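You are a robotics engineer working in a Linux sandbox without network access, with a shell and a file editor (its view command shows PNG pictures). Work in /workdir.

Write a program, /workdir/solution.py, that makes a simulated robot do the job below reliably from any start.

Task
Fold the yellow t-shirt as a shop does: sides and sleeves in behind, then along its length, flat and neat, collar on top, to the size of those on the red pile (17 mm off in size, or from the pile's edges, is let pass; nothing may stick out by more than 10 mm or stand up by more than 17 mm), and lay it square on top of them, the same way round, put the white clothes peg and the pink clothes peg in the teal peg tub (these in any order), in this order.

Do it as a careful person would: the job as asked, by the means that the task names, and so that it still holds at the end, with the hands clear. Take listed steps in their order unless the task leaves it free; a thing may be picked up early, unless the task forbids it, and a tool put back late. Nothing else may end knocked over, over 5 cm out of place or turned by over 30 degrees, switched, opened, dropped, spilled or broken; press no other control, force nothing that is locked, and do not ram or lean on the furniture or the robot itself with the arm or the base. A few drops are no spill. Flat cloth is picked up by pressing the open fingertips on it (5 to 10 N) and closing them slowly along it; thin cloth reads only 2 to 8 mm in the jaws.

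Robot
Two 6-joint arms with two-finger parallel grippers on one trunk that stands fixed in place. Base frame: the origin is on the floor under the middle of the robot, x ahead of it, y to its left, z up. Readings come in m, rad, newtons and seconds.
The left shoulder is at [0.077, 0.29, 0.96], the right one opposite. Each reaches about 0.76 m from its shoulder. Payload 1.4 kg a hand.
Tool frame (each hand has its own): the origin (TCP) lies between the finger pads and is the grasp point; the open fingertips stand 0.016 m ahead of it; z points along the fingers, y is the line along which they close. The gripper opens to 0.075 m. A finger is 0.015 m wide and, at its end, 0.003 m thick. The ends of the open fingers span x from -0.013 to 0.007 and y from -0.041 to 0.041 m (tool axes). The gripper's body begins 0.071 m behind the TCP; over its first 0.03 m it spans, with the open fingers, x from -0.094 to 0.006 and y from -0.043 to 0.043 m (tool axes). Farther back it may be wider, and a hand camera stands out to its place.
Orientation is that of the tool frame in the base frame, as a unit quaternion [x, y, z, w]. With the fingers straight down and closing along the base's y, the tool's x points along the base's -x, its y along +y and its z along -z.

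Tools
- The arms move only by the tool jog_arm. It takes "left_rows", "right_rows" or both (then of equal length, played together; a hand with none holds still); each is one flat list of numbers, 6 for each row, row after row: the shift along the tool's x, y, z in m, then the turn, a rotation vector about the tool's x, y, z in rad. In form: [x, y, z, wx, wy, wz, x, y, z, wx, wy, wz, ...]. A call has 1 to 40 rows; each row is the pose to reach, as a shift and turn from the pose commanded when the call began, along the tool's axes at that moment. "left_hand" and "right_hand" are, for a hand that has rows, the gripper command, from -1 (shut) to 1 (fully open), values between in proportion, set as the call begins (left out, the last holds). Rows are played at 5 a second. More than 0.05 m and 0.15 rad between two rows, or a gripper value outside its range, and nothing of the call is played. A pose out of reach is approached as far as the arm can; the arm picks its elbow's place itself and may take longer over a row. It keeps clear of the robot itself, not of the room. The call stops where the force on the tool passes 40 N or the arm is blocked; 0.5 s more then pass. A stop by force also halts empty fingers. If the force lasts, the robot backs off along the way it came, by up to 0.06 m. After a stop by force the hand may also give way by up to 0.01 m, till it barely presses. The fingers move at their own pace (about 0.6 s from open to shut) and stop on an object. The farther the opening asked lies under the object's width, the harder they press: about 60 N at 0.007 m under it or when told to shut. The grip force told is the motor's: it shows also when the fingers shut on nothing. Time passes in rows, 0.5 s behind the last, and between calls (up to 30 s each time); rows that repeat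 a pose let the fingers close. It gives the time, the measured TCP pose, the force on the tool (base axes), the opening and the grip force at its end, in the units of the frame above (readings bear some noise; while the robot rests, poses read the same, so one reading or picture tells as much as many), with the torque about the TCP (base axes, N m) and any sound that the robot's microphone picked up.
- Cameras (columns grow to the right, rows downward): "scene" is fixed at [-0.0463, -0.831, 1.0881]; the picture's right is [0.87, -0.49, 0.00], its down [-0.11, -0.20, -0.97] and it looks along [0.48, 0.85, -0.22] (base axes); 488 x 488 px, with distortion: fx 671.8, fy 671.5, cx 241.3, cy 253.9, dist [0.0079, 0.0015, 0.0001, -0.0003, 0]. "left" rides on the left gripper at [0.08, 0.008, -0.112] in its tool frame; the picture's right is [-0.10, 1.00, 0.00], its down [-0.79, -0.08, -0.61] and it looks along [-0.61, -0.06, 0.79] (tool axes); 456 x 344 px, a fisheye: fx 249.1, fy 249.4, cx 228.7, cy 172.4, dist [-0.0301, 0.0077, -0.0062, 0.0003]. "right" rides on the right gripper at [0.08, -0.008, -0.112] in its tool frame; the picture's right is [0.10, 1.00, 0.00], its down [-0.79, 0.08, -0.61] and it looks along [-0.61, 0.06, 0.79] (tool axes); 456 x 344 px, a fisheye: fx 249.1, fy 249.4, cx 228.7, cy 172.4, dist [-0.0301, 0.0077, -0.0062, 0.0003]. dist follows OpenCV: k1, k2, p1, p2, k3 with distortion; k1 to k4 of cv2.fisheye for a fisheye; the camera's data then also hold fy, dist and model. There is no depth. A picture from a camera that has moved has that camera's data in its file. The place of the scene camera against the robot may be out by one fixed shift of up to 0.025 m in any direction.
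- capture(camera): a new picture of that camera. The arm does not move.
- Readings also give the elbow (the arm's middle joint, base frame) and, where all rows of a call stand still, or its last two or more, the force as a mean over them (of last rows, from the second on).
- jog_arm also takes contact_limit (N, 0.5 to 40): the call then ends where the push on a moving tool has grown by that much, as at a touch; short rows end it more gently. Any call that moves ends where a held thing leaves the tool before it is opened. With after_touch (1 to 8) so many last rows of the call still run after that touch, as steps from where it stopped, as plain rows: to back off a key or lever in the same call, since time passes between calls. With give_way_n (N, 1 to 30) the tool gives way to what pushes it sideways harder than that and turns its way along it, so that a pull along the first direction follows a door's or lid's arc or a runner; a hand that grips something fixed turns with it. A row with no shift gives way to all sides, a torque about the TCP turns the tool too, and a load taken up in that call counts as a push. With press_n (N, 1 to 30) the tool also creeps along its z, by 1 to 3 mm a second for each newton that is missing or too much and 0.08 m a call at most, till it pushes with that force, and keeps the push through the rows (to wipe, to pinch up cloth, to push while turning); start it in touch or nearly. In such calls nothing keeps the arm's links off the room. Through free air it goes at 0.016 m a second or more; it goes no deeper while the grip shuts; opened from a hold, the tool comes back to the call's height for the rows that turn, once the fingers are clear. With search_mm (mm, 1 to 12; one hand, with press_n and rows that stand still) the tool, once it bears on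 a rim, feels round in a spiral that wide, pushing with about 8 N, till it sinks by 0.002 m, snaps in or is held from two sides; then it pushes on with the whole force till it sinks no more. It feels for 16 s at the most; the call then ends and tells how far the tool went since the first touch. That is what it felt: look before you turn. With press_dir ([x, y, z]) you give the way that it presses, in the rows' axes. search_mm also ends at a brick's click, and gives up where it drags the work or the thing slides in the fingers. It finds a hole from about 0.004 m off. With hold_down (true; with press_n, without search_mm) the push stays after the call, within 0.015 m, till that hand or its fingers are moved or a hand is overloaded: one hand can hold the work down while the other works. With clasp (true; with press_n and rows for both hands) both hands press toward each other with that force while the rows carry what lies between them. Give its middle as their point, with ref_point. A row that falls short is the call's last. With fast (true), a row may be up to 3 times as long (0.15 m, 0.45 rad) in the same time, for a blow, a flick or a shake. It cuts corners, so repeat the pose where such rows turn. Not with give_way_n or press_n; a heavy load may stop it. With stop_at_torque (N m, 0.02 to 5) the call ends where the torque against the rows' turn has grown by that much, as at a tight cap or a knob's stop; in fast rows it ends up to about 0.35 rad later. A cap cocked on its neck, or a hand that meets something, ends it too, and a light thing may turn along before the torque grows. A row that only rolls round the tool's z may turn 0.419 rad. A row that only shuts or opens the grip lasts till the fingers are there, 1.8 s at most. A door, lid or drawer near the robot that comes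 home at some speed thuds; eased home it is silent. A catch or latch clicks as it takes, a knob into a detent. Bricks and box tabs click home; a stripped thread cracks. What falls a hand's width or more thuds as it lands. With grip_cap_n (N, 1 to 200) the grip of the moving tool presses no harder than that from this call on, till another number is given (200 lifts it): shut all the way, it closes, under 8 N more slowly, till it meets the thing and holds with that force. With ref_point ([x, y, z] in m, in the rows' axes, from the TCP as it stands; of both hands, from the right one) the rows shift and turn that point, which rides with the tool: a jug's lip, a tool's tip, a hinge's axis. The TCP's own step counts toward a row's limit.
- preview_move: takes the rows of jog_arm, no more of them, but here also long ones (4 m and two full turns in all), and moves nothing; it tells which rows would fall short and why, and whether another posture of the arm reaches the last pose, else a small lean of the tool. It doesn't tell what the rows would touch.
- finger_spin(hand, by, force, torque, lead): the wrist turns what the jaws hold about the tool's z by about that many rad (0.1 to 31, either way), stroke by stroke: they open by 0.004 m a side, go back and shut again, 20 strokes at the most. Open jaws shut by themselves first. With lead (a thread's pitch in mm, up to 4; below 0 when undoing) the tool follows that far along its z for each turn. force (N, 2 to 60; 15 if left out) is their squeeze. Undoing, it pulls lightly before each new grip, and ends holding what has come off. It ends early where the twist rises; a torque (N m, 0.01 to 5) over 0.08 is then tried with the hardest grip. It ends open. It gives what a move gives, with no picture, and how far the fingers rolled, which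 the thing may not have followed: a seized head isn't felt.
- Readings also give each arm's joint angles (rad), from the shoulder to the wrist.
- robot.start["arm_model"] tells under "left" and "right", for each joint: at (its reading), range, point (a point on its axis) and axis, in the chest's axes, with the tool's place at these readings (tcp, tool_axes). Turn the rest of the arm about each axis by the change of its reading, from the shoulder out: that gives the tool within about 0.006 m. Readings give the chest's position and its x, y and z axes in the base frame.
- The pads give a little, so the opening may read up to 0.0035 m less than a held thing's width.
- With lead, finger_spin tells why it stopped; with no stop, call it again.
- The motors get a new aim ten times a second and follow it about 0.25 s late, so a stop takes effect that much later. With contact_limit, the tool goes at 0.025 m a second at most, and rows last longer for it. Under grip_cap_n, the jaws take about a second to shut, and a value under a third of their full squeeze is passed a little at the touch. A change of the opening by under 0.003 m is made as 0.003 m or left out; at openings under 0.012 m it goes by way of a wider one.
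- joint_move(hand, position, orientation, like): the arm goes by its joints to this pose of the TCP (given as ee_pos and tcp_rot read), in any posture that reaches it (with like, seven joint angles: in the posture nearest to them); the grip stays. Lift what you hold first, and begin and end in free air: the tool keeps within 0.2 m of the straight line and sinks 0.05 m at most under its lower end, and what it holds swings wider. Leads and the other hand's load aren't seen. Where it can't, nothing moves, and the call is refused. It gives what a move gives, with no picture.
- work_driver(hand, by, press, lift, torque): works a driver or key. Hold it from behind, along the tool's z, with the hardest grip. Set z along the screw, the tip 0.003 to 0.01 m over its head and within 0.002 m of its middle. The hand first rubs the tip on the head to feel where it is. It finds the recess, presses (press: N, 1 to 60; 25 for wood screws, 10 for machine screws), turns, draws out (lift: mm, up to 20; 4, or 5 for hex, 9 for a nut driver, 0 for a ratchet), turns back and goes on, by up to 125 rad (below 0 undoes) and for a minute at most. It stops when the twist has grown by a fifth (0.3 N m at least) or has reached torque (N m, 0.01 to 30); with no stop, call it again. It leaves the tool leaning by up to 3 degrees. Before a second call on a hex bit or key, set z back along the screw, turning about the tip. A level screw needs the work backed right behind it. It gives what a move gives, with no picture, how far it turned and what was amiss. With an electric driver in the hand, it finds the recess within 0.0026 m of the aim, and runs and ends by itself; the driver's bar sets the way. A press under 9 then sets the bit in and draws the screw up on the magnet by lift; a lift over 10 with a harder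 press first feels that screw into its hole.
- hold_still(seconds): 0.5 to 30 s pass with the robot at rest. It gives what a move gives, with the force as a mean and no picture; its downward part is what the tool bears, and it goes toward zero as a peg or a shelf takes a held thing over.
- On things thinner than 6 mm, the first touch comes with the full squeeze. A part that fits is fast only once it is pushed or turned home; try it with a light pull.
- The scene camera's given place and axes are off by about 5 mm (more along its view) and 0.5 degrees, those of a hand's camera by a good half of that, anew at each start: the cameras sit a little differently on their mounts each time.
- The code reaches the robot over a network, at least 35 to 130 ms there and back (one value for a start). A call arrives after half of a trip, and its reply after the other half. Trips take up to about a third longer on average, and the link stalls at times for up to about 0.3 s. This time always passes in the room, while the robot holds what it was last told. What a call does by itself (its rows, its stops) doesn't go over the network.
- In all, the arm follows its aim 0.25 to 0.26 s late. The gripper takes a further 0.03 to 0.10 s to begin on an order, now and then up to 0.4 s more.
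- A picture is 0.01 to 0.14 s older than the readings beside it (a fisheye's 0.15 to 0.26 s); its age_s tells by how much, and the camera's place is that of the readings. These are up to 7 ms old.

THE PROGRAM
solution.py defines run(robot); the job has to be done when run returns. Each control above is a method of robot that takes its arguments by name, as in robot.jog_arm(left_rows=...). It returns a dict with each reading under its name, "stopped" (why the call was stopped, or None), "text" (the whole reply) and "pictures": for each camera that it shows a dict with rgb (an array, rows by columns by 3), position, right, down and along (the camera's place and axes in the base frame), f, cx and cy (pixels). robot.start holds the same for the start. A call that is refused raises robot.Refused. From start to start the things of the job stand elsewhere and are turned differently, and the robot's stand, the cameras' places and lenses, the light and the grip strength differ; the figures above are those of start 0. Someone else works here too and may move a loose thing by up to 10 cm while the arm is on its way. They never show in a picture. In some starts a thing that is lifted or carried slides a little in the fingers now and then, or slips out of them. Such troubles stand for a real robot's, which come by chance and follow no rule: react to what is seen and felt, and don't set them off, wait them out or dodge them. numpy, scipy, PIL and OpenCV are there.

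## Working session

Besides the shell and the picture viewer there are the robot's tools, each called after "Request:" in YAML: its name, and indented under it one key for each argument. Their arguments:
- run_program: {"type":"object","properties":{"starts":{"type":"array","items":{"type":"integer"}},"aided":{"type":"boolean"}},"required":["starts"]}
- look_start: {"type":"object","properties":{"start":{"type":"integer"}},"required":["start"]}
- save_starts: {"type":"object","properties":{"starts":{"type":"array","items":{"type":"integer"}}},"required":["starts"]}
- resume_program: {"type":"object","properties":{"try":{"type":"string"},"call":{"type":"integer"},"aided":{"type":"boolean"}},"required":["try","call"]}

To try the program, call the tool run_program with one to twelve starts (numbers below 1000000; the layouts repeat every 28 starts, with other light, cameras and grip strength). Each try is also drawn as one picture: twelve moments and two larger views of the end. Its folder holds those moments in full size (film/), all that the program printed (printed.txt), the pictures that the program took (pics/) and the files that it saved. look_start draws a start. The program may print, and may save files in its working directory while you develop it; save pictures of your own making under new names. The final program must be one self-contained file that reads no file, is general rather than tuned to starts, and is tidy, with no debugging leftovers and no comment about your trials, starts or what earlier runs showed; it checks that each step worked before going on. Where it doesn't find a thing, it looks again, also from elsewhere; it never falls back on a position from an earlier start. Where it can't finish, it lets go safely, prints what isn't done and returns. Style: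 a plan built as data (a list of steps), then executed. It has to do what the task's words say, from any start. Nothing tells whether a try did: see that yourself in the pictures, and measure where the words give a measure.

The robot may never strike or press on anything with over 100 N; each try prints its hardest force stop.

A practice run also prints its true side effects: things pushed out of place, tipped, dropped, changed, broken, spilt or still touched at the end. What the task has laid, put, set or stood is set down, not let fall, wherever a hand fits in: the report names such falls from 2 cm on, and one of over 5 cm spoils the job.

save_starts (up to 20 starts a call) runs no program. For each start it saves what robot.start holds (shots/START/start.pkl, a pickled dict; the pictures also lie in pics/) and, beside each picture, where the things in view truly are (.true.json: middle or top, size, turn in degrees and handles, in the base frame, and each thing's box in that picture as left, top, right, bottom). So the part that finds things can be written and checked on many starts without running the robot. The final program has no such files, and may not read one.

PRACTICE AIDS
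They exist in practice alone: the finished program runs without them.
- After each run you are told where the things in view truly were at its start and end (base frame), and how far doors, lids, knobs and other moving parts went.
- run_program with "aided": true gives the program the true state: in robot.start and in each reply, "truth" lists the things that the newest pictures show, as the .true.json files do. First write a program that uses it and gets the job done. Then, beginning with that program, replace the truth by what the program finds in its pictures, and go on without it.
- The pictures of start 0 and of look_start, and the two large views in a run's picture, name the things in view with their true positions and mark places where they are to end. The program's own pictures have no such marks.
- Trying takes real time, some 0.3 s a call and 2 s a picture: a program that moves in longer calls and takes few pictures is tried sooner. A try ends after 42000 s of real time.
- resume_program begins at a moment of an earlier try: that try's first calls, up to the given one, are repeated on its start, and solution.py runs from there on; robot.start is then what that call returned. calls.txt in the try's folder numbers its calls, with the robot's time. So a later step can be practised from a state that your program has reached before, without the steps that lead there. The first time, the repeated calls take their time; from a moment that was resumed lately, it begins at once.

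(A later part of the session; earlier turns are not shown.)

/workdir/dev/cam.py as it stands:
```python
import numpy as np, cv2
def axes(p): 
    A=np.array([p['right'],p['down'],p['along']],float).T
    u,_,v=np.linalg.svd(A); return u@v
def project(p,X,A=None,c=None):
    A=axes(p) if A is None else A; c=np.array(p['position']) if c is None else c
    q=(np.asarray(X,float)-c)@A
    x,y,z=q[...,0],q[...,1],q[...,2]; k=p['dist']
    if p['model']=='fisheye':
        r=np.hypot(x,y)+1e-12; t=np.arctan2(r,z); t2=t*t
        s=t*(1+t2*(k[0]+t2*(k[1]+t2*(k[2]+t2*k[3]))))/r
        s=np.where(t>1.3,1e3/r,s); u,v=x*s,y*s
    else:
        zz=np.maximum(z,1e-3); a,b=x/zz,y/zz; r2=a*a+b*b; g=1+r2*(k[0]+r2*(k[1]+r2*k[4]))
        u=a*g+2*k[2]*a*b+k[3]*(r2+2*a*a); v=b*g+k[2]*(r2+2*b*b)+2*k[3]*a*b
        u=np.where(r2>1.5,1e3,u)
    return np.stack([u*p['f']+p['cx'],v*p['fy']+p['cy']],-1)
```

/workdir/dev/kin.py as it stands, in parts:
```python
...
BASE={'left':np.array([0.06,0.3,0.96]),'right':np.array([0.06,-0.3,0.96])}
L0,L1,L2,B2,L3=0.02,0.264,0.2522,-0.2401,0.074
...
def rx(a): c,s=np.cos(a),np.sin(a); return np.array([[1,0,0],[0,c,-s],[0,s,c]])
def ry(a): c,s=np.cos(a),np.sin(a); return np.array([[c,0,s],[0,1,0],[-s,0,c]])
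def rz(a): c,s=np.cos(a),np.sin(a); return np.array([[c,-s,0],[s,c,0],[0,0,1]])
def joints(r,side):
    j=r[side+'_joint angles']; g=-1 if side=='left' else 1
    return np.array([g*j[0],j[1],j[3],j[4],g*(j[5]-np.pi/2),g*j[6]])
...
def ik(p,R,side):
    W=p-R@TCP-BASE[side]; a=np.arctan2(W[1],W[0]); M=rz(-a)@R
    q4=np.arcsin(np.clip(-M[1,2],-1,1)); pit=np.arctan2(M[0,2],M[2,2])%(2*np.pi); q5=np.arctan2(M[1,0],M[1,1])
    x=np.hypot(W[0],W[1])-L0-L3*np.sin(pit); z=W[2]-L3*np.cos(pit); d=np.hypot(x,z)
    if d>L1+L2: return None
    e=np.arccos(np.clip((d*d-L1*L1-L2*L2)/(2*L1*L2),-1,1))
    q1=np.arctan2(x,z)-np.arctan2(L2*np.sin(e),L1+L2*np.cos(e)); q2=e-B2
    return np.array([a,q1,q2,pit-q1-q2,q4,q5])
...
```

View /workdir/pics/tmp.png

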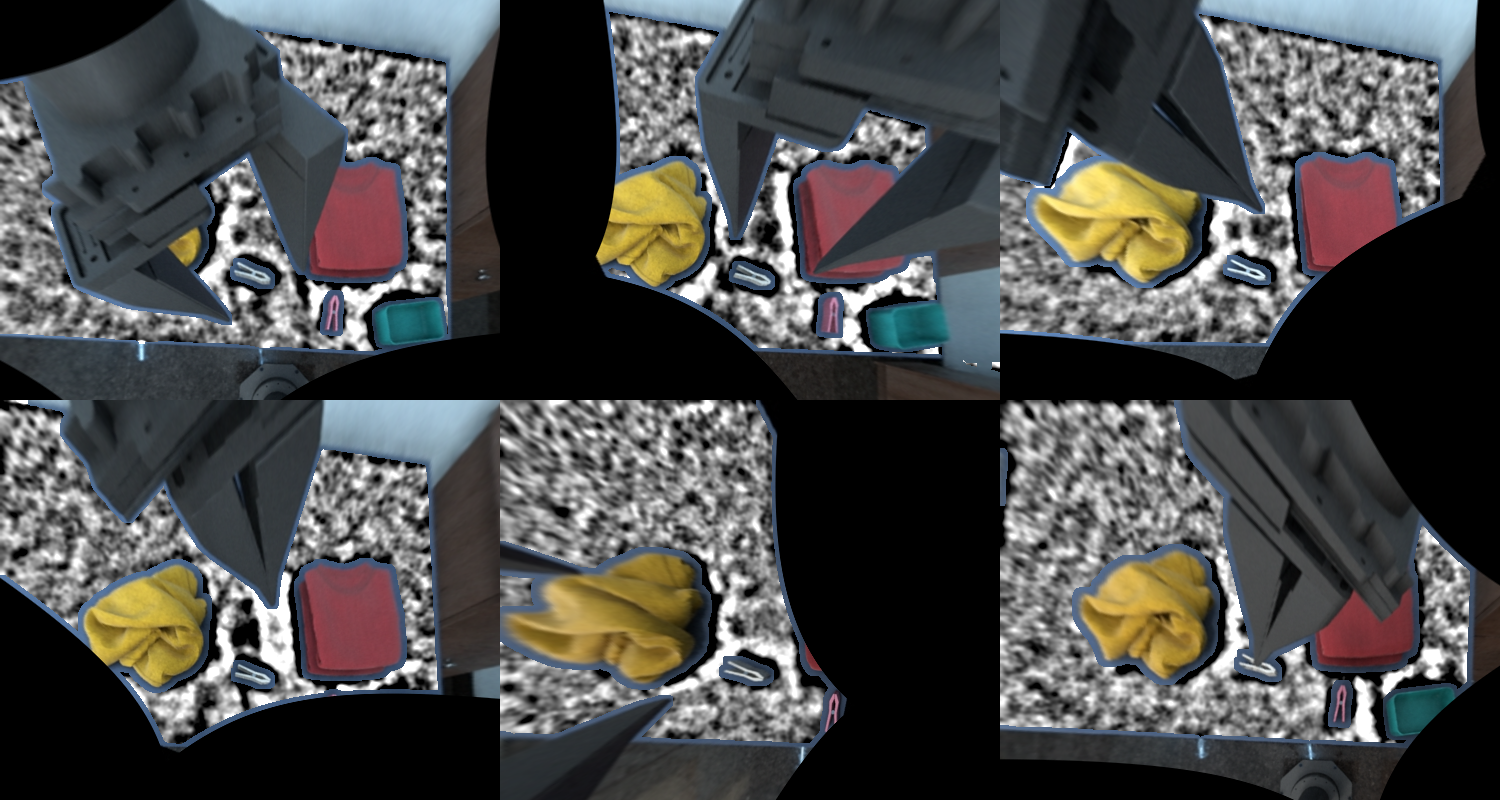

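```bash
cd /workdir && python3 - <<'E'
import sys; sys.path.insert(0,'dev')
from cam import *
import pickle,json
np.set_printoptions(precision=2,suppress=True,linewidth=160)
H=np.zeros((700,900,3));N=np.zeros((700,900))
st={}
for s in range(28):
    d=pickle.load(open(f'shots/{s}/start.pkl','rb'))
    for c in ('left','right'):
        p=d['pictures'][c]; f=cv2.GaussianBlur(p['rgb'],(0,0),.7).astype(float)+4
        a=np.log(f[...,0]/f[...,1]);b=np.log(f[...,2]/f[...,1]);v=f.max(2)
        m=v>45
        i=np.clip(((b+2.3)*200).astype(int),0,699)[m];j=np.clip(((a+2.5)*200).astype(int),0,899)[m]
        np.add.at(H,(i,j),(f/v[...,None]*255)[m]);np.add.at(N,(i,j),1)
        blue=(a<-.2)&(b>.25)&(v>50)
        if blue.sum()>3000: st.setdefault('table',[]).append([np.median(a[blue]),np.median(b[blue]),np.median(v[blue])])
        st.setdefault('grip',[]).append([np.median(a[300:,180:280]),np.median(b[300:,180:280]),np.median(v[300:,180:280])])
        for t in json.load(open(f'shots/{s}/pics/000_{c}.true.json'))['things']:
            if 'box' not in t: continue
            l,tp,r,bt=t['box']; box=np.zeros_like(m);box[max(tp,0):bt,max(l,0):r]=1
            k=t['name']
            mm=box&{'y':b<-.6,'w':v>170,'t':a<-.8,'p':a>.3,'f':a>.4}[k[0]]
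            if mm.sum()>40: st.setdefault(k,[]).append([np.median(a[mm]),np.median(b[mm]),np.median(v[mm])])
for k,v in st.items(): v=np.array(v);print(k,len(v),v.min(0),v.mean(0),v.max(0))
img=H/np.maximum(N,1)[...,None]*np.clip(np.log1p(N)/5,0,1)[...,None]
for x in np.arange(-2.5,2,.5): img[:,int((x+2.5)*200)]=80 if x else 200
for x in np.arange(-2,1.1,.5): img[int((x+2.3)*200)]=80 if x else 200
cv2.imwrite('pics/tmp.png',img[...,::-1])
E
```

```text
table 54 [ -0.33   0.26 100.  ] [ -0.24   0.29 122.56] [ -0.2    0.34 182.  ]
grip 56 [-0.11 -0.05 41.  ] [-0.03  0.03 60.23] [ 0.05  0.1  93.  ]
yellow t-shirt 52 [  0.12  -1.04 114.  ] [  0.21  -0.91 156.32] [  0.29  -0.81 211.  ]
white clothes peg 42 [ -0.15  -0.01 177.  ] [ -0.05   0.04 190.68] [  0.02   0.13 218.  ]
pink clothes peg 51 [ 0.32  0.16 67.5 ] [  0.4    0.23 123.59] [  0.48   0.29 170.  ]
teal peg tub 40 [-1.27 -0.02 62.  ] [-1.1   0.05 83.42] [ -0.93   0.12 147.  ]
folded red t-shirt 88 [ 0.54  0.07 73.  ] [  0.74   0.12 127.91] [  0.97   0.19 188.  ][ WARN:0@1.324] global loadsave.cpp:1063 imwrite_ Unsupported depth image for selected encoder is fallbacked to CV_8U.
```

View /workdir/pics/tmp.png

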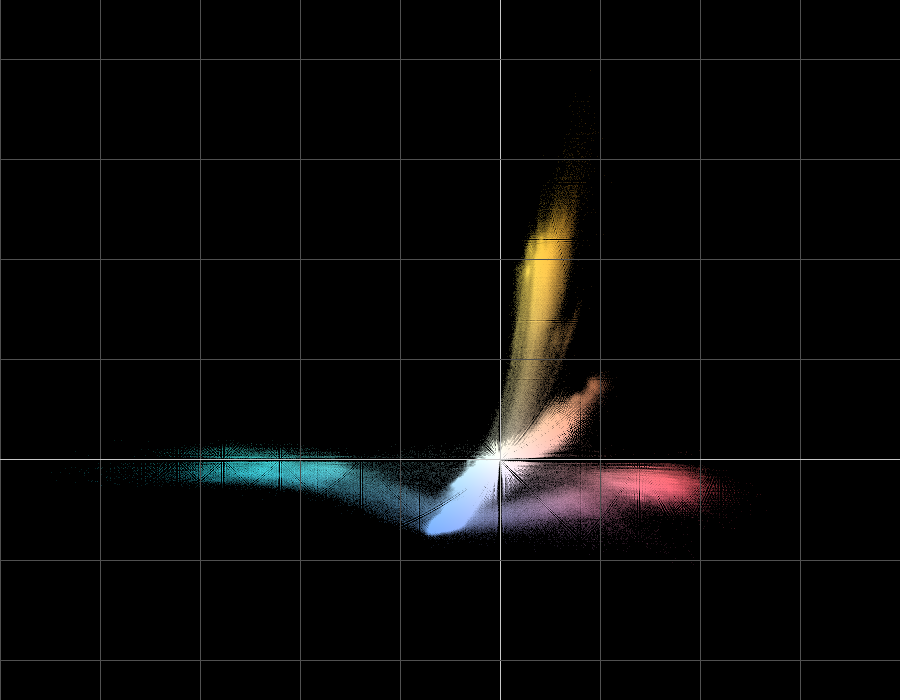

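```bash
cd /workdir && cat >> dev/cam.py <<'E'
def rays(p,uv):
    uv=np.asarray(uv,float); x=(uv[...,0]-p['cx'])/p['f']; y=(uv[...,1]-p['cy'])/p['fy']; k=p['dist']
    r=np.hypot(x,y)+1e-12; t=r.copy()
    for _ in range(6):
        t2=t*t; t=r/(1+t2*(k[0]+t2*(k[1]+t2*(k[2]+t2*k[3]))))
    s=np.sin(t)/r
    return np.stack([x*s,y*s,np.cos(t)],-1)
def chroma(p):
    f=cv2.GaussianBlur(p['rgb'].astype(np.float32),(0,0),.7)+4
    g=f[305:,180:280].reshape(-1,3).mean(0); f=f/g*g[1]
    return np.log(f[...,0]/f[...,1]),np.log(f[...,2]/f[...,1]),f
E
python3 - <<'E'
import sys; sys.path.insert(0,'dev')
from cam import *
import pickle
outs=[]
for side in ('left','right'):
  for k in (0,1):
    acc=[]
    for s in (0,7,9,13):
        log=pickle.load(open(f'runs/005_start{s}/log.pkl','rb'))
        pics=[r['pic'] for r in log[1:] if 'pic' in r and r['cmd'][0]==side][18*k:18*k+18]
        acc.append(np.mean([p['rgb'] for p in pics],0))
        if k==0: print(s,side,{a:pics[0][a] for a in ('f','fy','cx','cy','dist')})
    o=np.stack([a.mean(2) for a in acc[:3]],-1)*1.5
    o[::50]=255;o[:,::50]=255
    outs.append(np.clip(o,0,255).astype(np.uint8))
cv2.imwrite('pics/tmp.png',np.vstack([np.hstack(outs[i:i+2]) for i in (0,2)]))
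from kin import *
np.set_printoptions(precision=4,suppress=True,linewidth=160)
for s in range(8):
    d=pickle.load(open(f'shots/{s}/start.pkl','rb'))
    for c in ('left','right'):
        p=d['pictures'][c];R=Rot.from_quat(d[c+'_tcp_rot']).as_matrix()
        print(s,c,R.T@(p['position']-d[c+'_ee_pos']),Rot.from_matrix(R.T@axes(p)).as_euler('xyz',degrees=True),p['f'],p['cx'],p['cy'],project(p,d[c+'_ee_pos']+R@[0,0,.016]))
E
```

```text
0 left {'f': 249.1, 'fy': 249.4, 'cx': 228.7, 'cy': 172.4, 'dist': array([-0.0301,  0.0077, -0.0062,  0.0003])}
7 left {'f': 249.1, 'fy': 249.4, 'cx': 228.7, 'cy': 172.4, 'dist': array([-0.0301,  0.0077, -0.0062,  0.0003])}
9 left {'f': 249.1, 'fy': 249.4, 'cx': 228.7, 'cy': 172.4, 'dist': array([-0.0301,  0.0077, -0.0062,  0.0003])}
13 left {'f': 249.1, 'fy': 249.4, 'cx': 228.7, 'cy': 172.4, 'dist': array([-0.0301,  0.0077, -0.0062,  0.0003])}
0 right {'f': 249.1, 'fy': 249.4, 'cx': 228.7, 'cy': 172.4, 'dist': array([-0.0301,  0.0077, -0.0062,  0.0003])}
7 right {'f': 249.1, 'fy': 249.4, 'cx': 228.7, 'cy': 172.4, 'dist': array([-0.0301,  0.0077, -0.0062,  0.0003])}
9 right {'f': 249.1, 'fy': 249.4, 'cx': 228.7, 'cy': 172.4, 'dist': array([-0.0301,  0.0077, -0.0062,  0.0003])}
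13 right {'f': 249.1, 'fy': 249.4, 'cx': 228.7, 'cy': 172.4, 'dist': array([-0.0301,  0.0077, -0.0062,  0.0003])}
0 left [ 0.0809  0.0074 -0.1123] [-37.7988  -0.1341  95.6108] 249.1 228.7 172.4 [230.1658 148.6214]
0 right [ 0.0815 -0.0083 -0.1108] [-37.8178  -0.0079  84.3921] 249.1 228.7 172.4 [229.2969 150.8818]
1 left [ 0.0811  0.0073 -0.1121] [-37.687    0.0353  95.584 ] 249.1 228.7 172.4 [229.6395 149.6084]
1 right [ 0.0814 -0.0082 -0.1104] [-37.7181   0.0368  84.4919] 249.1 228.7 172.4 [229.1245 151.4505]
2 left [ 0.0808  0.0074 -0.1124] [-37.749   -0.038   95.6328] 249.1 228.7 172.4 [229.6935 148.5904]
2 right [ 0.081  -0.0087 -0.1109] [-37.7388   0.0552  84.2748] 249.1 228.7 172.4 [229.4373 150.3962]
3 left [ 0.081   0.0071 -0.1121] [-37.8168  -0.0413  95.4927] 249.1 228.7 172.4 [230.0426 148.8398]
3 right [ 0.0815 -0.0085 -0.1105] [-37.7335  -0.0979  84.3268] 249.1 228.7 172.4 [229.6482 151.5198]
4 left [ 0.081   0.007  -0.1119] [-37.6607   0.0686  95.618 ] 249.1 228.7 172.4 [229.9659 149.6526]
4 right [ 0.0811 -0.0085 -0.1106] [-37.5483   0.0168  84.4232] 249.1 228.7 172.4 [229.5806 151.7159]
5 left [ 0.0812  0.0072 -0.1123] [-37.7635   0.0775  95.6233] 249.1 228.7 172.4 [229.6692 149.1811]
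5 right [ 0.0814 -0.009  -0.1108] [-37.6777   0.1074  84.4132] 249.1 228.7 172.4 [229.9687 151.3922]
6 left [ 0.0812  0.0071 -0.1125] [-37.8906   0.1225  95.5689] 249.1 228.7 172.4 [229.5477 148.5099]
6 right [ 0.0813 -0.0085 -0.111 ] [-37.7747   0.0499  84.4788] 249.1 228.7 172.4 [229.6037 150.604 ]
7 left [ 0.0811  0.0071 -0.1121] [-37.8768  -0.0966  95.7231] 249.1 228.7 172.4 [230.7122 148.6948]
7 right [ 0.0815 -0.0087 -0.1109] [-37.773   -0.0594  84.4588] 249.1 228.7 172.4 [230.1965 150.9917]
```

View /workdir/pics/tmp.png

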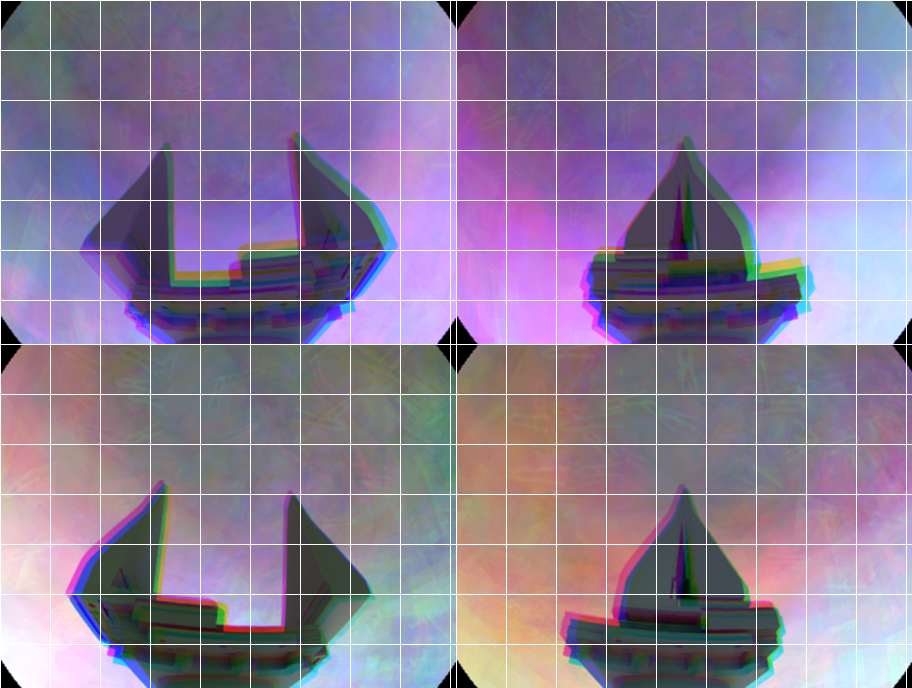

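```bash
cd /workdir && cat > dev/feat.py <<'E'
from cam import *
from kin import *
from scipy import ndimage as ndi
SHUT=np.array([(230,122),(268,175),(302,228),(308,248),(356,244),(370,300),(325,344),(140,344),(118,295),(126,240),(160,236),(195,170)])
OPEN=np.array([(165,130),(184,145),(186,258),(228,258),(232,234),(285,230),(281,130),(298,120),(330,160),(375,200),(408,245),(365,305),(325,344),(150,344),(105,295),(68,245)])
def free_mask(side,shut):
    m=np.zeros((344,456),np.uint8); cv2.circle(m,(228,172),250,1,-1); m[:3]=m[-3:]=0; m[:,:3]=m[:,-3:]=0
    cv2.fillPoly(m,[SHUT if shut else OPEN],0)
    return (m if side=='left' else m[:,::-1])>0
def hit(p,uv,z,A=None,c=None):
    A=axes(p) if A is None else A; c=np.array(p['position']) if c is None else c
    d=rays(p,uv)@A.T; return c+d*((z-c[2])/np.minimum(d[...,2],-1e-3))[...,None]
def features(p,side,shut):
    a,b,f=chroma(p); free=free_mask(side,shut); v=f.mean(2)
    t=b-a
    blue=(t>.3)&(t<.75)&(b>.12)&(a<-.08)&(a>-.4)&(v>35)
    blue=ndi.binary_opening(blue,iterations=2)
    lab,n=ndi.label(blue); sz=np.bincount(lab.ravel()); sz[0]=0; blue=(sz>1500)[lab]
    vt=np.median(v[blue])
    out={}
    for name,m,z,lo,hi in (('white',(v>1.35*vt)&(abs(a)<.13)&(abs(b)<.15),.748,4e-4,3e-3),('pink',(a>.12)&(b>.08),.748,4e-4,3e-3),('tub',(a<-.55),.76,5e-3,2.5e-2),('pile',(a>.25)&(b>-.03),.761,3e-2,8e-2)):
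        lab,n=ndi.label(ndi.binary_closing(m,iterations=2))
        for i,sl in enumerate(ndi.find_objects(lab)):
            if (lab[sl]==i+1).sum()<30: continue
            mm=lab==i+1; 
            if not free[mm].all(): continue
            hull=cv2.convexHull(np.argwhere(mm)[:,::-1].astype(np.int32))
            hm=cv2.fillConvexPoly(np.zeros(mm.shape,np.uint8),hull,1)
            ring=(cv2.dilate(hm,np.ones((13,13)))>0)&~(cv2.dilate(hm,np.ones((7,7)))>0)
            if blue[ring].mean()<(.7 if z<.75 else .4): continue
            P=hit(p,np.argwhere(mm)[:,::-1],z)[:,:2].astype(np.float32); M=cv2.moments(cv2.convexHull(P*1000))
            if not lo<M['m00']*1e-6<hi: continue
            out[name]=rays(p,project(p,[M['m10']/M['m00']/1000,M['m01']/M['m00']/1000,z]))
    cs=cv2.findContours(blue.astype(np.uint8),cv2.RETR_EXTERNAL,cv2.CHAIN_APPROX_NONE)[0]
    pts=np.vstack([c[:,0] for c in cs]); P=hit(p,pts,.74)[:,:2]
    rng=np.linalg.norm(P-p['position'][:2],axis=1)
    hull=cv2.convexHull(P[rng<1.5].astype(np.float32))
    things=cv2.dilate(((a<-.55)|(b<-.5)|((a>.2)&(b>0))).astype(np.uint8),np.ones((11,11)))>0
    keep=(rng<.9)&free[pts[:,1],pts[:,0]]&~things[pts[:,1],pts[:,0]]
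    pts,P=pts[keep][::6],P[keep][::6]
    pts=pts[[cv2.pointPolygonTest(hull,(float(x),float(y)),True)<.012 for x,y in P]].astype(float)
    # subpixel: strongest colour change along the normal
    sm=cv2.GaussianBlur(blue.astype(np.float32),(0,0),3); gy,gx=np.gradient(sm); I=pts.astype(int)
    n=np.stack([gx[I[:,1],I[:,0]],gy[I[:,1],I[:,0]]],-1); n/=np.linalg.norm(n,axis=1)[:,None]+1e-9
    s=np.arange(-4,4.01,.5); S=(pts[:,None]+n[:,None]*s[:,None]).astype(np.float32)
    if len(pts):
        prof=cv2.remap(f,S[...,0],S[...,1],cv2.INTER_LINEAR,borderMode=cv2.BORDER_REPLICATE); g=(np.diff(prof,axis=1)**2).sum(2)**2
        pts=pts+n*((g*(s[1:]-.25)).sum(1)/g.sum(1))[:,None]
    out['edge']=rays(p,pts); out['uv']=pts
    return out
if __name__=='__main__':
    import pickle
    for s in (0,7,9,13):
        log=pickle.load(open(f'runs/005_start{s}/log.pkl','rb'))
        data=[];ims=[];prev={}
        for r in log[1:]:
            if 'pic' not in r: continue
            side=r['cmd'][0]; p=r['pic']; F=features(p,side,r[side+'_grip_width']<.02)
            q=joints(r,side)
            data.append(dict(side=side,q=q,cmd=r['cmd'][1],prev=prev.get(side,q),A=axes(p),c=p['position'],F=F)); prev[side]=q
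            im=p['rgb'][...,::-1].copy()
            for u in F['uv']: cv2.circle(im,tuple(np.round(u).astype(int)),1,(0,255,0),-1)
            for k in F:
                if k not in('uv','edge'): cv2.circle(im,tuple(np.round(project(p,F[k],np.eye(3),np.zeros(3))).astype(int)),3,(0,0,0),-1)
            ims.append(im)
        pickle.dump((data,log[0]['truth']),open(f'dev/cal{s}.pkl','wb'))
        if s==13:
            ims=ims[::6];cv2.imwrite('pics/tmp.png',np.vstack([np.hstack(ims[i:i+4]) for i in range(0,12,4)]))
E
time python3 dev/feat.py
```

```text
real	0m6.453s
user	0m6.411s
sys	0m0.285s
```

View /workdir/pics/tmp.png

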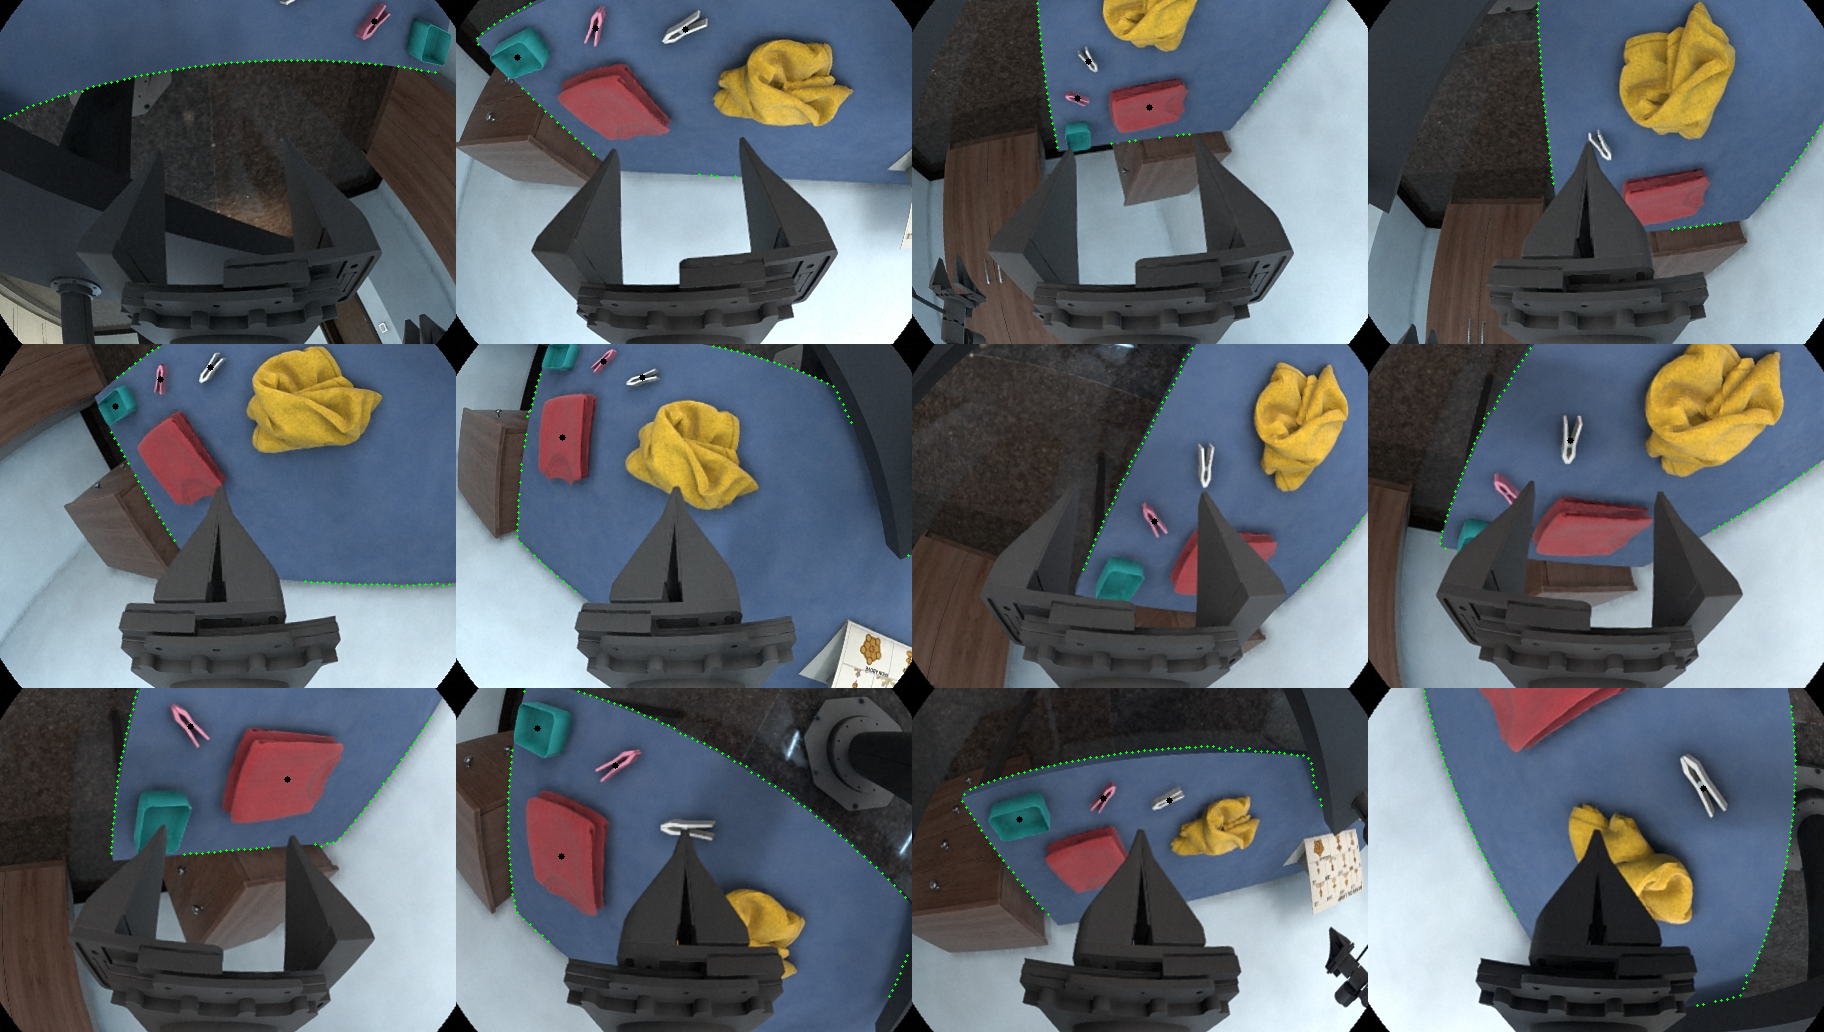

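```bash
cd /workdir && cat > dev/ba.py <<'E'
from feat import *
import pickle,sys
np.set_printoptions(precision=2,suppress=True,linewidth=180)
def screws(q,side):
    Z=rz(q[0]); u=lambda a:Z@np.array([np.sin(a),0,np.cos(a)]); pit=q[1]+q[2]+q[3]
    P=[BASE[side]]; P.append(P[0]+Z@[L0,0,0]); P.append(P[1]+L1*u(q[1])); P.append(P[2]+L2*u(q[1]+q[2]+B2)); P.append(P[3]+L3*u(pit)); P.append(P[4])
    R=Z@ry(pit)@rx(q[4])@rz(q[5])
    A=[Z[:,2],Z[:,1],Z[:,1],Z[:,1],(Z@ry(pit))[:,0],R[:,2]]
    P=np.array(P);A=np.array(A)
    ms=[(1,1.2,(P[1]+P[2])/2),(2,.9,(P[2]+P[3])/2),(3,.45,P[4]*.8+P[3]*.2+A[4]*.03),(4,.35,P[4]+R[:,2]*.01),(5,.7,P[4]+R[:,2]*.08)]
    tau=np.array([sum(m*np.cross(c-P[j],[0,0,-9.81])@A[j] for k,m,c in ms if k>=j) for j in range(6)])
    return P,A,tau,R
def basis(d,model):
    P,A,tau,R=screws(d['q'],d['side']); c=d['c']; q=d['q']
    J=np.c_[np.cross(A,c-P),A]; cols=[];sig=[];names=[]
    def add(n,C,s):
        for k,x in enumerate(C): cols.append(x);sig.append(s);names.append(n)
    add('off',J,.05)
    add('mt',np.c_[R.T,0*R],.005); add('mr',np.c_[0*R,R.T],.006 if 'freemount' not in model else .05)
    if 'sag' in model: add('sag',(J*tau[:,None])[1:5],.01)
    if 'lash' in model: add('lash',J*np.sign(q-d['prev'])[:,None],.01)
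    if 'glash' in model: add('glash',(J*np.tanh(tau/.05)[:,None])[3:5],.01)
    if 'gain' in model: add('gain',J*(q-[0,.5,1.3,1,0,0])[:,None],.02)
    if 'quad' in model: add('quad',J*((q-[0,.5,1.3,1,0,0])**2)[:,None],.02)
    if 'base' in model: add('bt',np.eye(6)[:3],.004); add('br',[np.r_[np.cross(a,c-P[0]),a] for a in np.eye(3)[:2]],.01)
    if 'geo' in model:
        for j in range(1,6):
            a=np.cross(A[j],P[j]-P[j-1]) if j<5 else np.cross(A[5],A[4]); a/=np.linalg.norm(a); 
            add('geo',[np.r_[np.cross(x,c-P[j]),x] for x in (a,np.cross(a,A[j]))],.005)
    return np.array(cols).T,np.array(sig),names
NAMES=['white','pink','tub','pile'];ZS=[.748,.748,.76,.761]
def resid(d,tw,g,assoc=None):
    A=Rot.from_rotvec(tw[3:]).as_matrix()@d['A']; c=d['c']+tw[:3]; F=d['F']; out=[]
    th=g[0]; u=np.array([np.cos(th),np.sin(th),0]); v=np.array([-u[1],u[0],0]); N=[]
    for n,t,o in ((-u,v,-g[1]),(-v,u,-g[2]),(u,v,g[3])):
        z=.74-(g[4] if c@n>o else 0); m=np.cross(n*o+[0,0,z]-c,t); N.append(m/np.linalg.norm(m))
    E=F['edge']@A.T@np.array(N).T*250
    if assoc is None: assoc=abs(E).argmin(1)
    out=[E[np.arange(len(E)),assoc]];w=[np.full(len(E),.4)]
    for i,k in enumerate(NAMES):
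        if k in F:
            X=(np.r_[g[5+2*i:7+2*i],ZS[i]]-c)@A; X/=np.linalg.norm(X); out.append((X-F[k])*250); w.append(np.full(3,[1,1,.5,.3][i]))
    return np.concatenate(out),np.concatenate(w),assoc
def init(data):
    P=[]
    for d in data:
        r=d['F']['edge']@d['A'].T; P.append((d['c']+r*((.74-d['c'][2])/r[:,2])[:,None])[:,:2])
    P=np.vstack(P); best=max((np.convolve(np.histogram(P@[np.cos(t),np.sin(t)],np.arange(-1,1.5,.01))[0],np.ones(4)).max(),t) for t in np.arange(-.6,1.2,.01)); t=best[1]
    a=P@[np.cos(t),np.sin(t)];b=P@[-np.sin(t),np.cos(t)]; lo,hi=np.percentile(a,[15,93]); mid=(a>lo+.1)&(a<hi-.1)
    g=[t,lo,np.median(b[mid]),hi,.02]
    for k,z in zip(NAMES,ZS):
        X=[]
        for d in data:
            if k in d['F']: r=d['A']@d['F'][k]; X.append((d['c']+r*(z-d['c'][2])/r[2])[:2])
        g+=list(np.median(X,0))
    return np.array(g)
def solve(data,model,pv=(.0005,.001)):
    g=init(data); B=[basis(d,model) for d in data]; n=len(B[0][1]); ng=len(g)
    x=np.zeros(2*n+6*len(data)); sig=np.r_[B[0][1],B[0][1],np.tile(np.repeat(pv,3),len(data))]
    for it,sc in enumerate([20,10,5,3,2,1.5,1.5,1.5,1.5]):
        H=np.diag(np.r_[np.ones(ng),1/sig**2]); b=np.r_[np.zeros(ng),x/sig**2]; rs=[]
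        for i,(d,(Ph,_,_)) in enumerate(zip(data,B)):
            o=0 if d['side']=='left' else n; idx=np.r_[o:o+n,2*n+6*i:2*n+6*i+6]; M=np.c_[Ph,np.eye(6)]; tw=M@x[idx]; d['tw']=tw
            r,w,a=resid(d,tw,g); w=w**2/(1+(r/sc)**2)**2
            Jt=np.array([resid(d,tw+1e-6*e,g,a)[0]-r for e in np.eye(6)]).T/1e-6
            Jg=np.array([resid(d,tw,g+1e-6*e,a)[0]-r for e in np.eye(ng)]).T/1e-6
            J=np.c_[Jg,Jt@M]; I=np.r_[:ng,ng+idx]; H[np.ix_(I,I)]+=J.T@(J*w[:,None]); b[I]+=J.T@(w*r); rs.append(r)
        st=-np.linalg.solve(H,b); g=g+st[:ng]; x=x+st[ng:]
    r=np.concatenate(rs); V=x[2*n:].reshape(-1,6); sd=np.sqrt(np.diag(np.linalg.inv(H)))
    return g,x[:2*n].reshape(2,n),B[0][2],np.median(abs(r)),V,sd[ng:ng+2*n].reshape(2,n)
if __name__=='__main__':
  for s in (0,7,9,13):
    data,truth=pickle.load(open(f'dev/cal{s}.pkl','rb'))
    T=[[t['centre'][:2] for t in truth if t['name'][:4]==k and 'centre' in t][0] for k in ('whit','pink','teal')]
    for model in sys.argv[1:]:
        g,x,names,m,V,sd=solve(data,model.split('+'))
        print(s,model,'med %.2f'%m,'view',V.std(0)*1000,'err',(g[5:11]-np.ravel(T))*1000,'depth %.4f th %.4f'%(g[3]-g[1],g[4]))
    for k in dict.fromkeys(names):
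        I=[i for i,n in enumerate(names) if n==k]; print('   ',k,np.round(x[0,I]*1000,1),np.round(x[1,I]*1000,1),'sd',np.round(sd[0,I]*1000,1))
E
time python3 dev/ba.py x sag sag+glash sag+glash+lash sag+glash+lash+freemount sag+glash+lash+gain+base+freemount
```

```text
0 x med 0.38 view [0.18 0.11 0.09 0.24 0.31 0.19] err [ 11.61 -16.85   1.88 -18.74   1.27 -22.7 ] depth 0.7075 th 0.0047
0 sag med 0.36 view [0.17 0.11 0.09 0.23 0.29 0.19] err [  9.11 -15.18  -0.07 -17.23  -0.34 -20.74] depth 0.7075 th 0.0043
0 sag+glash med 0.35 view [0.17 0.11 0.09 0.22 0.28 0.19] err [  8.75 -14.99  -0.46 -17.06  -0.74 -20.58] depth 0.7073 th 0.0043
0 sag+glash+lash med 0.30 view [0.15 0.08 0.08 0.19 0.28 0.14] err [  9.3  -15.47   0.18 -16.98  -0.25 -20.17] depth 0.7064 th 0.0045
0 sag+glash+lash+freemount med 0.30 view [0.15 0.08 0.08 0.19 0.28 0.14] err [  9.29 -15.44   0.17 -16.95  -0.25 -20.12] depth 0.7064 th 0.0046
0 sag+glash+lash+gain+base+freemount med 0.22 view [0.12 0.07 0.07 0.15 0.18 0.11] err [  9.06 -16.16  -0.17 -16.98  -0.86 -18.83] depth 0.7083 th 0.0068
    off [-26.6  -1.7  18.7 -97.9  53.2 -29.5] [-36.8 -10.7  21.1   7.5  -2.6 -40.3] sd [ 9.8 17.1 13.   7.2  1.2 26.5]
    mt [-2.2 -1.8 -6.8] [ 3.5 -2.3 -3.2] sd [0.9 3.3 1.7]
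    mr [-2.7 -4.1 -9.3] [  0.8  -5.2 -13.5] sd [ 0.9  1.5 26.5]
    sag [-0.   0.4  7.  -0.5] [-1.   1.3  1.9  1.5] sd [1.8 1.9 3.7 9.5]
    lash [-2.6  0.2 -0.  -0.4 -1.3 -0.1] [-3.  -0.9 -0.3 -0.7 -0.9  0. ] sd [0.6 0.6 0.6 0.5 0.7 1.2]
    glash [0.6 2.2] [2.  0.5] sd [0.8 1.4]
    gain [-0.1  8.6 -0.1  5.5 -0.2 -1.9] [-2.   8.2 -9.9 -5.7 -8.6 -0.7] sd [ 3.  12.3  5.2  6.4  7.   1.2]
    bt [-0.6  1.1 -2. ] [ 0.6 -1.1 -5.5] sd [3.9 3.  2.4]
    br [  4.5 -10.4] [ 0.5 -2.3] sd [2.7 3.6]
7 x med 0.34 view [0.16 0.08 0.08 0.19 0.32 0.16] err [ -3.17  -3.55  -5.76  -5.12  -8.57 -12.11] depth 0.7176 th 0.0130
7 sag med 0.30 view [0.14 0.07 0.08 0.18 0.26 0.18] err [-4.15 -1.72 -6.43 -3.01 -8.82 -9.66] depth 0.7159 th 0.0157
7 sag+glash med 0.30 view [0.13 0.08 0.08 0.18 0.24 0.18] err [-4.54 -2.23 -7.02 -3.33 -9.45 -9.99] depth 0.7155 th 0.0167
7 sag+glash+lash med 0.22 view [0.12 0.06 0.07 0.14 0.23 0.11] err [ -3.65  -2.34  -6.07  -3.57  -8.5  -10.09] depth 0.7159 th 0.0160
7 sag+glash+lash+freemount med 0.23 view [0.12 0.06 0.07 0.14 0.23 0.11] err [ -3.64  -2.26  -6.04  -3.49  -8.45 -10.01] depth 0.7158 th 0.0162
7 sag+glash+lash+gain+base+freemount med 0.19 view [0.09 0.04 0.05 0.1  0.15 0.09] err [-3.11 -2.05 -5.37 -2.79 -7.75 -8.69] depth 0.7186 th 0.0181
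    off [-17.   -5.    6.1  -7.1  -8.5   4.6] [-27.7   4.6 -13.9  57.  -41.7  -6.9] sd [10.1 17.8 16.4  9.   1.6 26.6]
    mt [0.9 1.4 0.2] [-1.9  1.2  0.5] sd [1.  3.3 2.2]
    mr [ -2.8  -6.5 -10.8] [  2.6  -2.7 -22.9] sd [ 1.2  1.4 26.6]
    sag [ 0.8 -0.9  4.   1. ] [-0.6  2.1  3.8 -0.2] sd [1.7 2.5 3.9 9.6]
    lash [-2.5 -0.9 -0.2 -0.3 -0.9 -0.3] [-3.  -1.1  0.  -0.2  0.1 -0.7] sd [0.7 0.5 0.6 0.5 0.6 1. ]
    glash [0.7 0.1] [0.6 3.6] sd [0.8 1.4]
    gain [ 3.6  0.  -1.5 -1.9 -6.1 -2.3] [-2.4  4.8 -7.2 -5.9 -2.1  0.5] sd [ 3.5 12.2  5.   6.3  8.1  1. ]
    bt [-0.4  2.  -3.8] [ 0.4 -2.  -5. ] sd [3.9 3.1 2.8]
    br [ 1.4 -9.2] [-1.3 -2.9] sd [2.4 4.1]
9 x med 0.33 view [0.11 0.05 0.08 0.15 0.24 0.14] err [11.97  4.19  9.85  3.88 17.31  0.79] depth 0.7159 th 0.0228
9 sag med 0.27 view [0.1  0.05 0.07 0.13 0.23 0.13] err [ 8.48  2.6   6.73  2.77 13.92 -0.18] depth 0.7160 th 0.0210
9 sag+glash med 0.27 view [0.1  0.05 0.07 0.13 0.22 0.13] err [ 8.54  2.28  6.59  2.52 13.7  -0.4 ] depth 0.7156 th 0.0212
9 sag+glash+lash med 0.22 view [0.07 0.04 0.06 0.12 0.18 0.09] err [ 9.18  2.2   7.13  2.61 14.23 -0.11] depth 0.7151 th 0.0217
9 sag+glash+lash+freemount med 0.22 view [0.07 0.04 0.06 0.12 0.18 0.09] err [ 9.14  2.18  7.07  2.56 14.17 -0.17] depth 0.7151 th 0.0218
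9 sag+glash+lash+gain+base+freemount med 0.18 view [0.06 0.04 0.05 0.08 0.13 0.07] err [ 8.27  3.36  6.02  4.36 12.69  1.71] depth 0.7179 th 0.0255
    off [ 16.3 -13.1  18.1 -12.8 -12.4  35.3] [ 14.5  -3.3  11.5 -55.1  -3.4  16.3] sd [10.2 18.1 19.9 10.9  1.5 26.6]
    mt [-3.8  1.  -2. ] [ 1.7  0.9 -0.7] sd [1.  3.3 2.2]
    mr [-1.1 -1.4 20.1] [-1.1 -4.5  4.5] sd [ 1.1  1.3 26.6]
    sag [ 1.4  1.   1.8 -0.4] [-0.3  1.3  6.1 -0.7] sd [1.7 2.9 4.1 9.6]
    lash [-2.9 -0.5  0.   0.2 -1.4 -1. ] [-3.2 -0.2 -0.2 -0.1 -1.  -0.3] sd [0.9 0.8 0.7 0.6 0.8 1.1]
    glash [1.  0.2] [0.  1.8] sd [1.2 1.7]
    gain [ 2.7 -2.7 -0.8  0.9 -2.3 -1.3] [ 1.2 15.1  2.6  5.3 -0.7 -0.9] sd [ 3.3 11.8  5.   6.3  7.2  1. ]
    bt [ 0.1 -1.  -2.7] [-0.1  1.  -2.4] sd [3.9 3.1 3. ]
    br [ -1.  -12.5] [ -1.2 -12.5] sd [2.5 4. ]Traceback (most recent call last):
  File "/workdir/dev/ba.py", line 74, in <module>
    T=[[t['centre'][:2] for t in truth if t['name'][:4]==k and 'centre' in t][0] for k in ('whit','pink','teal')]
       ~~~~~~~~~~~~~~~~~~~~~~~~~~~~~~~~~~~~~~~~~~~~~~~~~~~~~~~~~~~~~~~~~~~~~~^^^
IndexError: list index out of range

real	0m21.358s
user	0m23.375s
sys	0m0.056s
```

```bash
cd /workdir && sed -i "s/    if 'base' in model: add('bt',np.eye(6)\[:3\],.004); /    if 'shift' in model: add('bt',np.eye(6)[:3],.015)\n    if 'base' in model: /" dev/ba.py && cat > dev/ba2.py <<'E'
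from ba import *
import copy
def tipmap(x,side,model):
    out=[]
    for r,t in ((.3,0),(.45,0),(.6,.55)):
      for a in ((-.8,0,.8) if side=='left' else (0,.4,.8)):
        for roll in ((-1.5,0,1.5) if t==0 else (0,)):
            p=BASE[side]+[r*np.cos(a),r*np.sin(a),-.2]; R=rz(a)@ry(np.pi-t)@rz(roll); q=ik(p,R,side)
            Ph,_,names=basis(dict(q=q,side=side,c=p,prev=q),model); m=np.array([n not in('mt','mr') for n in names])
            out.append(np.r_[p,Ph[:3]@(x*m)])
    return np.array(out)
def rel(g,x,model):
    o=np.vstack([tipmap(x[i],s,model) for i,s in enumerate(('left','right'))]); P=o[:,:3]+o[:,3:]
    return (P-[g[5],g[6],0])@rz(g[0]),o[:,3:]
for s in (0,7,9,13):
    data,truth=pickle.load(open(f'dev/cal{s}.pkl','rb'))
    model='sag+lash+shift'.split('+')
    for fs in (.99,.995,1.005,1.01,1):
        dd=copy.deepcopy(data)
        for d in dd:
            for k,v in d['F'].items():
                if k!='uv':
                    t=np.arccos(v[...,2:]); d['F'][k]=np.concatenate([v[...,:2]/np.sin(t)*np.sin(t*fs),np.cos(t*fs)],-1)
        g,x,names,m,V,sd=solve(dd,model); print(s,fs,'%.3f'%m,'depth %.4f th %.4f'%(g[3]-g[1],g[4]),end=' | ')
    print()
    for k in dict.fromkeys(names):
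        I=[i for i,n in enumerate(names) if n==k]; print('   ',k,np.round(x[0,I]*1000,1),np.round(x[1,I]*1000,1),'sd',np.round(sd[0,I]*1000,1))
    ref,e=rel(g,x,model); print('tip err left',e[:21].mean(0)*1e3,e[:21].std(0)*1e3,'right',e[21:].mean(0)*1e3,e[21:].std(0)*1e3)
    for k in range(3):
        g2,x2,*_=solve(data[k::3],model); e=rel(g2,x2,model)[0]-ref; print('  subset',np.sqrt((e**2).mean(0))*1e3,abs(e).max(0)*1e3)
E
time python3 dev/ba2.py
```

```text
0 0.99 0.313 depth 0.7087 th 0.0061 | 0 0.995 0.297 depth 0.7095 th 0.0061 | 0 1.005 0.296 depth 0.7107 th 0.0061 | 0 1.01 0.311 depth 0.7113 th 0.0063 | 0 1 0.289 depth 0.7101 th 0.0060 | 
    off [-19.3 -11.7  11.  -87.2  51.  -36.1] [-31.  -10.   10.4  12.7  -1.  -53.6] sd [20.5  8.8 10.7  4.7  1.6  6.1]
    mt [-1.3 -0.9 -8.1] [ 4.5 -0.9 -4.5] sd [0.8 0.9 1.5]
    mr [-3.1 -4.5 -0.4] [ 0.3 -5.1 -0.6] sd [1.  1.4 5.9]
    sag [ 1.  -0.8  3.7  4.2] [ 0.7 -0.4  5.2 12.4] sd [0.4 1.3 2.5 5.5]
    lash [-2.2 -0.  -0.1  0.2 -1.1 -1.8] [-2.9 -0.6 -0.5 -0.5 -1.   0.1] sd [0.6 0.6 0.6 0.4 0.7 1.1]
    bt [-2.   3.  -3.1] [ 2.  -3.  -2.2] sd [12.3 10.6  2.2]
tip err left [ 12.64 -10.61  -4.31] [10.6  11.31  3.34] right [  2.07 -16.89  -2.72] [5.29 3.43 1.24]
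  subset [1.91 1.73 2.6 ] [4.   4.71 4.34]
  subset [2.65 2.14 2.82] [5.51 4.51 4.18]
  subset [1.91 1.22 1.37] [4.29 2.7  2.06]
7 0.99 0.224 depth 0.7153 th 0.0163 | 7 0.995 0.209 depth 0.7165 th 0.0164 | 7 1.005 0.245 depth 0.7186 th 0.0166 | 7 1.01 0.278 depth 0.7197 th 0.0166 | 7 1 0.214 depth 0.7176 th 0.0165 | 
    off [ -8.2  -7.2  -2.   -4.6 -11.7  -4.6] [-17.2  -6.3 -18.6  61.7 -40.  -28.3] sd [23.7  9.9 14.   5.6  1.4  6.2]
    mt [ 0.7  2.6 -1.3] [-1.   3.6 -1.1] sd [0.8 1.  2.1]
    mr [-2.5 -5.9 -0.5] [ 1.9 -3.7 -1.1] sd [1.1 1.3 5.9]
    sag [ 0.7 -0.5  3.8  6. ] [1.1 1.4 6.6 5.9] sd [0.4 1.9 3.1 5.8]
    lash [-2.5 -0.5 -0.2 -0.3 -1.2 -1.3] [-3.  -1.2 -0.3 -0.5 -1.4 -0.6] sd [0.6 0.5 0.6 0.5 0.6 0.9]
    bt [-4.3  2.4 -4.2] [ 4.3 -2.4 -5.8] sd [12.8 10.7  2.8]
tip err left [-2.29  1.22 -3.51] [1.21 1.73 0.51] right [-4.46 -7.15 -4.89] [2.08 3.9  3.52]
  subset [1.18 0.51 0.92] [2.88 1.4  2.25]
  subset [3.56 3.21 1.44] [7.76 5.56 2.4 ]
  subset [1.03 0.66 0.96] [2.57 1.42 1.69]
9 0.99 0.219 depth 0.7127 th 0.0216 | 9 0.995 0.209 depth 0.7136 th 0.0225 | 9 1.005 0.241 depth 0.7151 th 0.0243 | 9 1.01 0.274 depth 0.7158 th 0.0252 | 9 1 0.216 depth 0.7144 th 0.0234 | 
    off [ 19.8 -16.8  15.2  -7.3 -14.4  55.2] [ 17.3 -29.2  24.3 -46.7   0.1  16. ] sd [24.  11.1 17.3  7.1  1.2  6.2]
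    mt [-3.3 -1.6 -4.4] [ 1.5  0.5 -2.1] sd [0.8 1.  2. ]
    mr [-1.3 -1.3  1. ] [-0.7 -4.4  0.1] sd [1.1 1.3 5.9]
    sag [ 1.1  0.5  0.9 -5.7] [ 1.6 -2.3  4.2  2. ] sd [0.4 2.5 3.1 5.2]
    lash [-2.9 -0.3  0.2  0.3 -1.8 -1.5] [-2.7 -0.4 -0.3 -0.4 -1.  -0.4] sd [0.8 0.7 0.7 0.6 0.7 1. ]
    bt [-0.9 -1.8 -3.8] [ 0.9  1.8 -4.6] sd [12.8 10.7  2.8]
tip err left [-3.44  7.39 -4.98] [7.18 3.55 1.28] right [ 5.29 11.26 -2.59] [3.35 2.47 1.54]
  subset [2.72 1.34 2.43] [5.65 4.01 3.87]
  subset [2.64 2.62 3.1 ] [4.53 5.22 3.71]
  subset [1.6  1.25 3.03] [3.08 1.94 5.17]
13 0.99 0.409 depth 0.7123 th 0.0252 | 13 0.995 0.371 depth 0.7141 th 0.0253 | 13 1.005 0.323 depth 0.7172 th 0.0255 | 13 1.01 0.317 depth 0.7188 th 0.0257 | 13 1 0.345 depth 0.7157 th 0.0254 | 
    off [  4.4 -10.2  21.  -23.2  29.4 -20.5] [ -4.5 -25.9  -1.6   9.    5.8 -35.3] sd [24.1  8.6 20.5  9.8  1.3  6.2]
    mt [ 2.1  3.8 -5.3] [-0.3  0.7 -2.6] sd [0.7 1.  1.4]
    mr [-6.6 -3.1 -1. ] [-3.7 -3.9 -0.7] sd [1.3 1.4 5.9]
    sag [ 1.  -2.1  4.  -5.6] [1.2 2.4 0.1 4.3] sd [0.4 2.4 3.4 4.8]
    lash [-1.5 -0.7 -0.2 -0.7  0.1 -1.9] [-2.5 -0.9 -0.4 -0.4  0.4  0.7] sd [0.6 0.5 0.5 0.6 0.6 0.9]
    bt [-1.5  1.6 -2.9] [ 1.5 -1.6 -7.3] sd [12.9 10.7  3.2]
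tip err left [-0.92 -1.15 -5.55] [2.32 1.1  1.28] right [ 1.12 -5.42 -3.45] [1.82 1.25 0.87]
  subset [2.35 2.2  1.36] [6.16 5.93 2.86]
  subset [2.07 1.62 2.8 ] [5.29 3.04 4.37]
  subset [1.48 2.19 1.67] [2.75 5.5  4.21]
real	0m31.135s
user	0m34.584s
sys	0m0.096s
```

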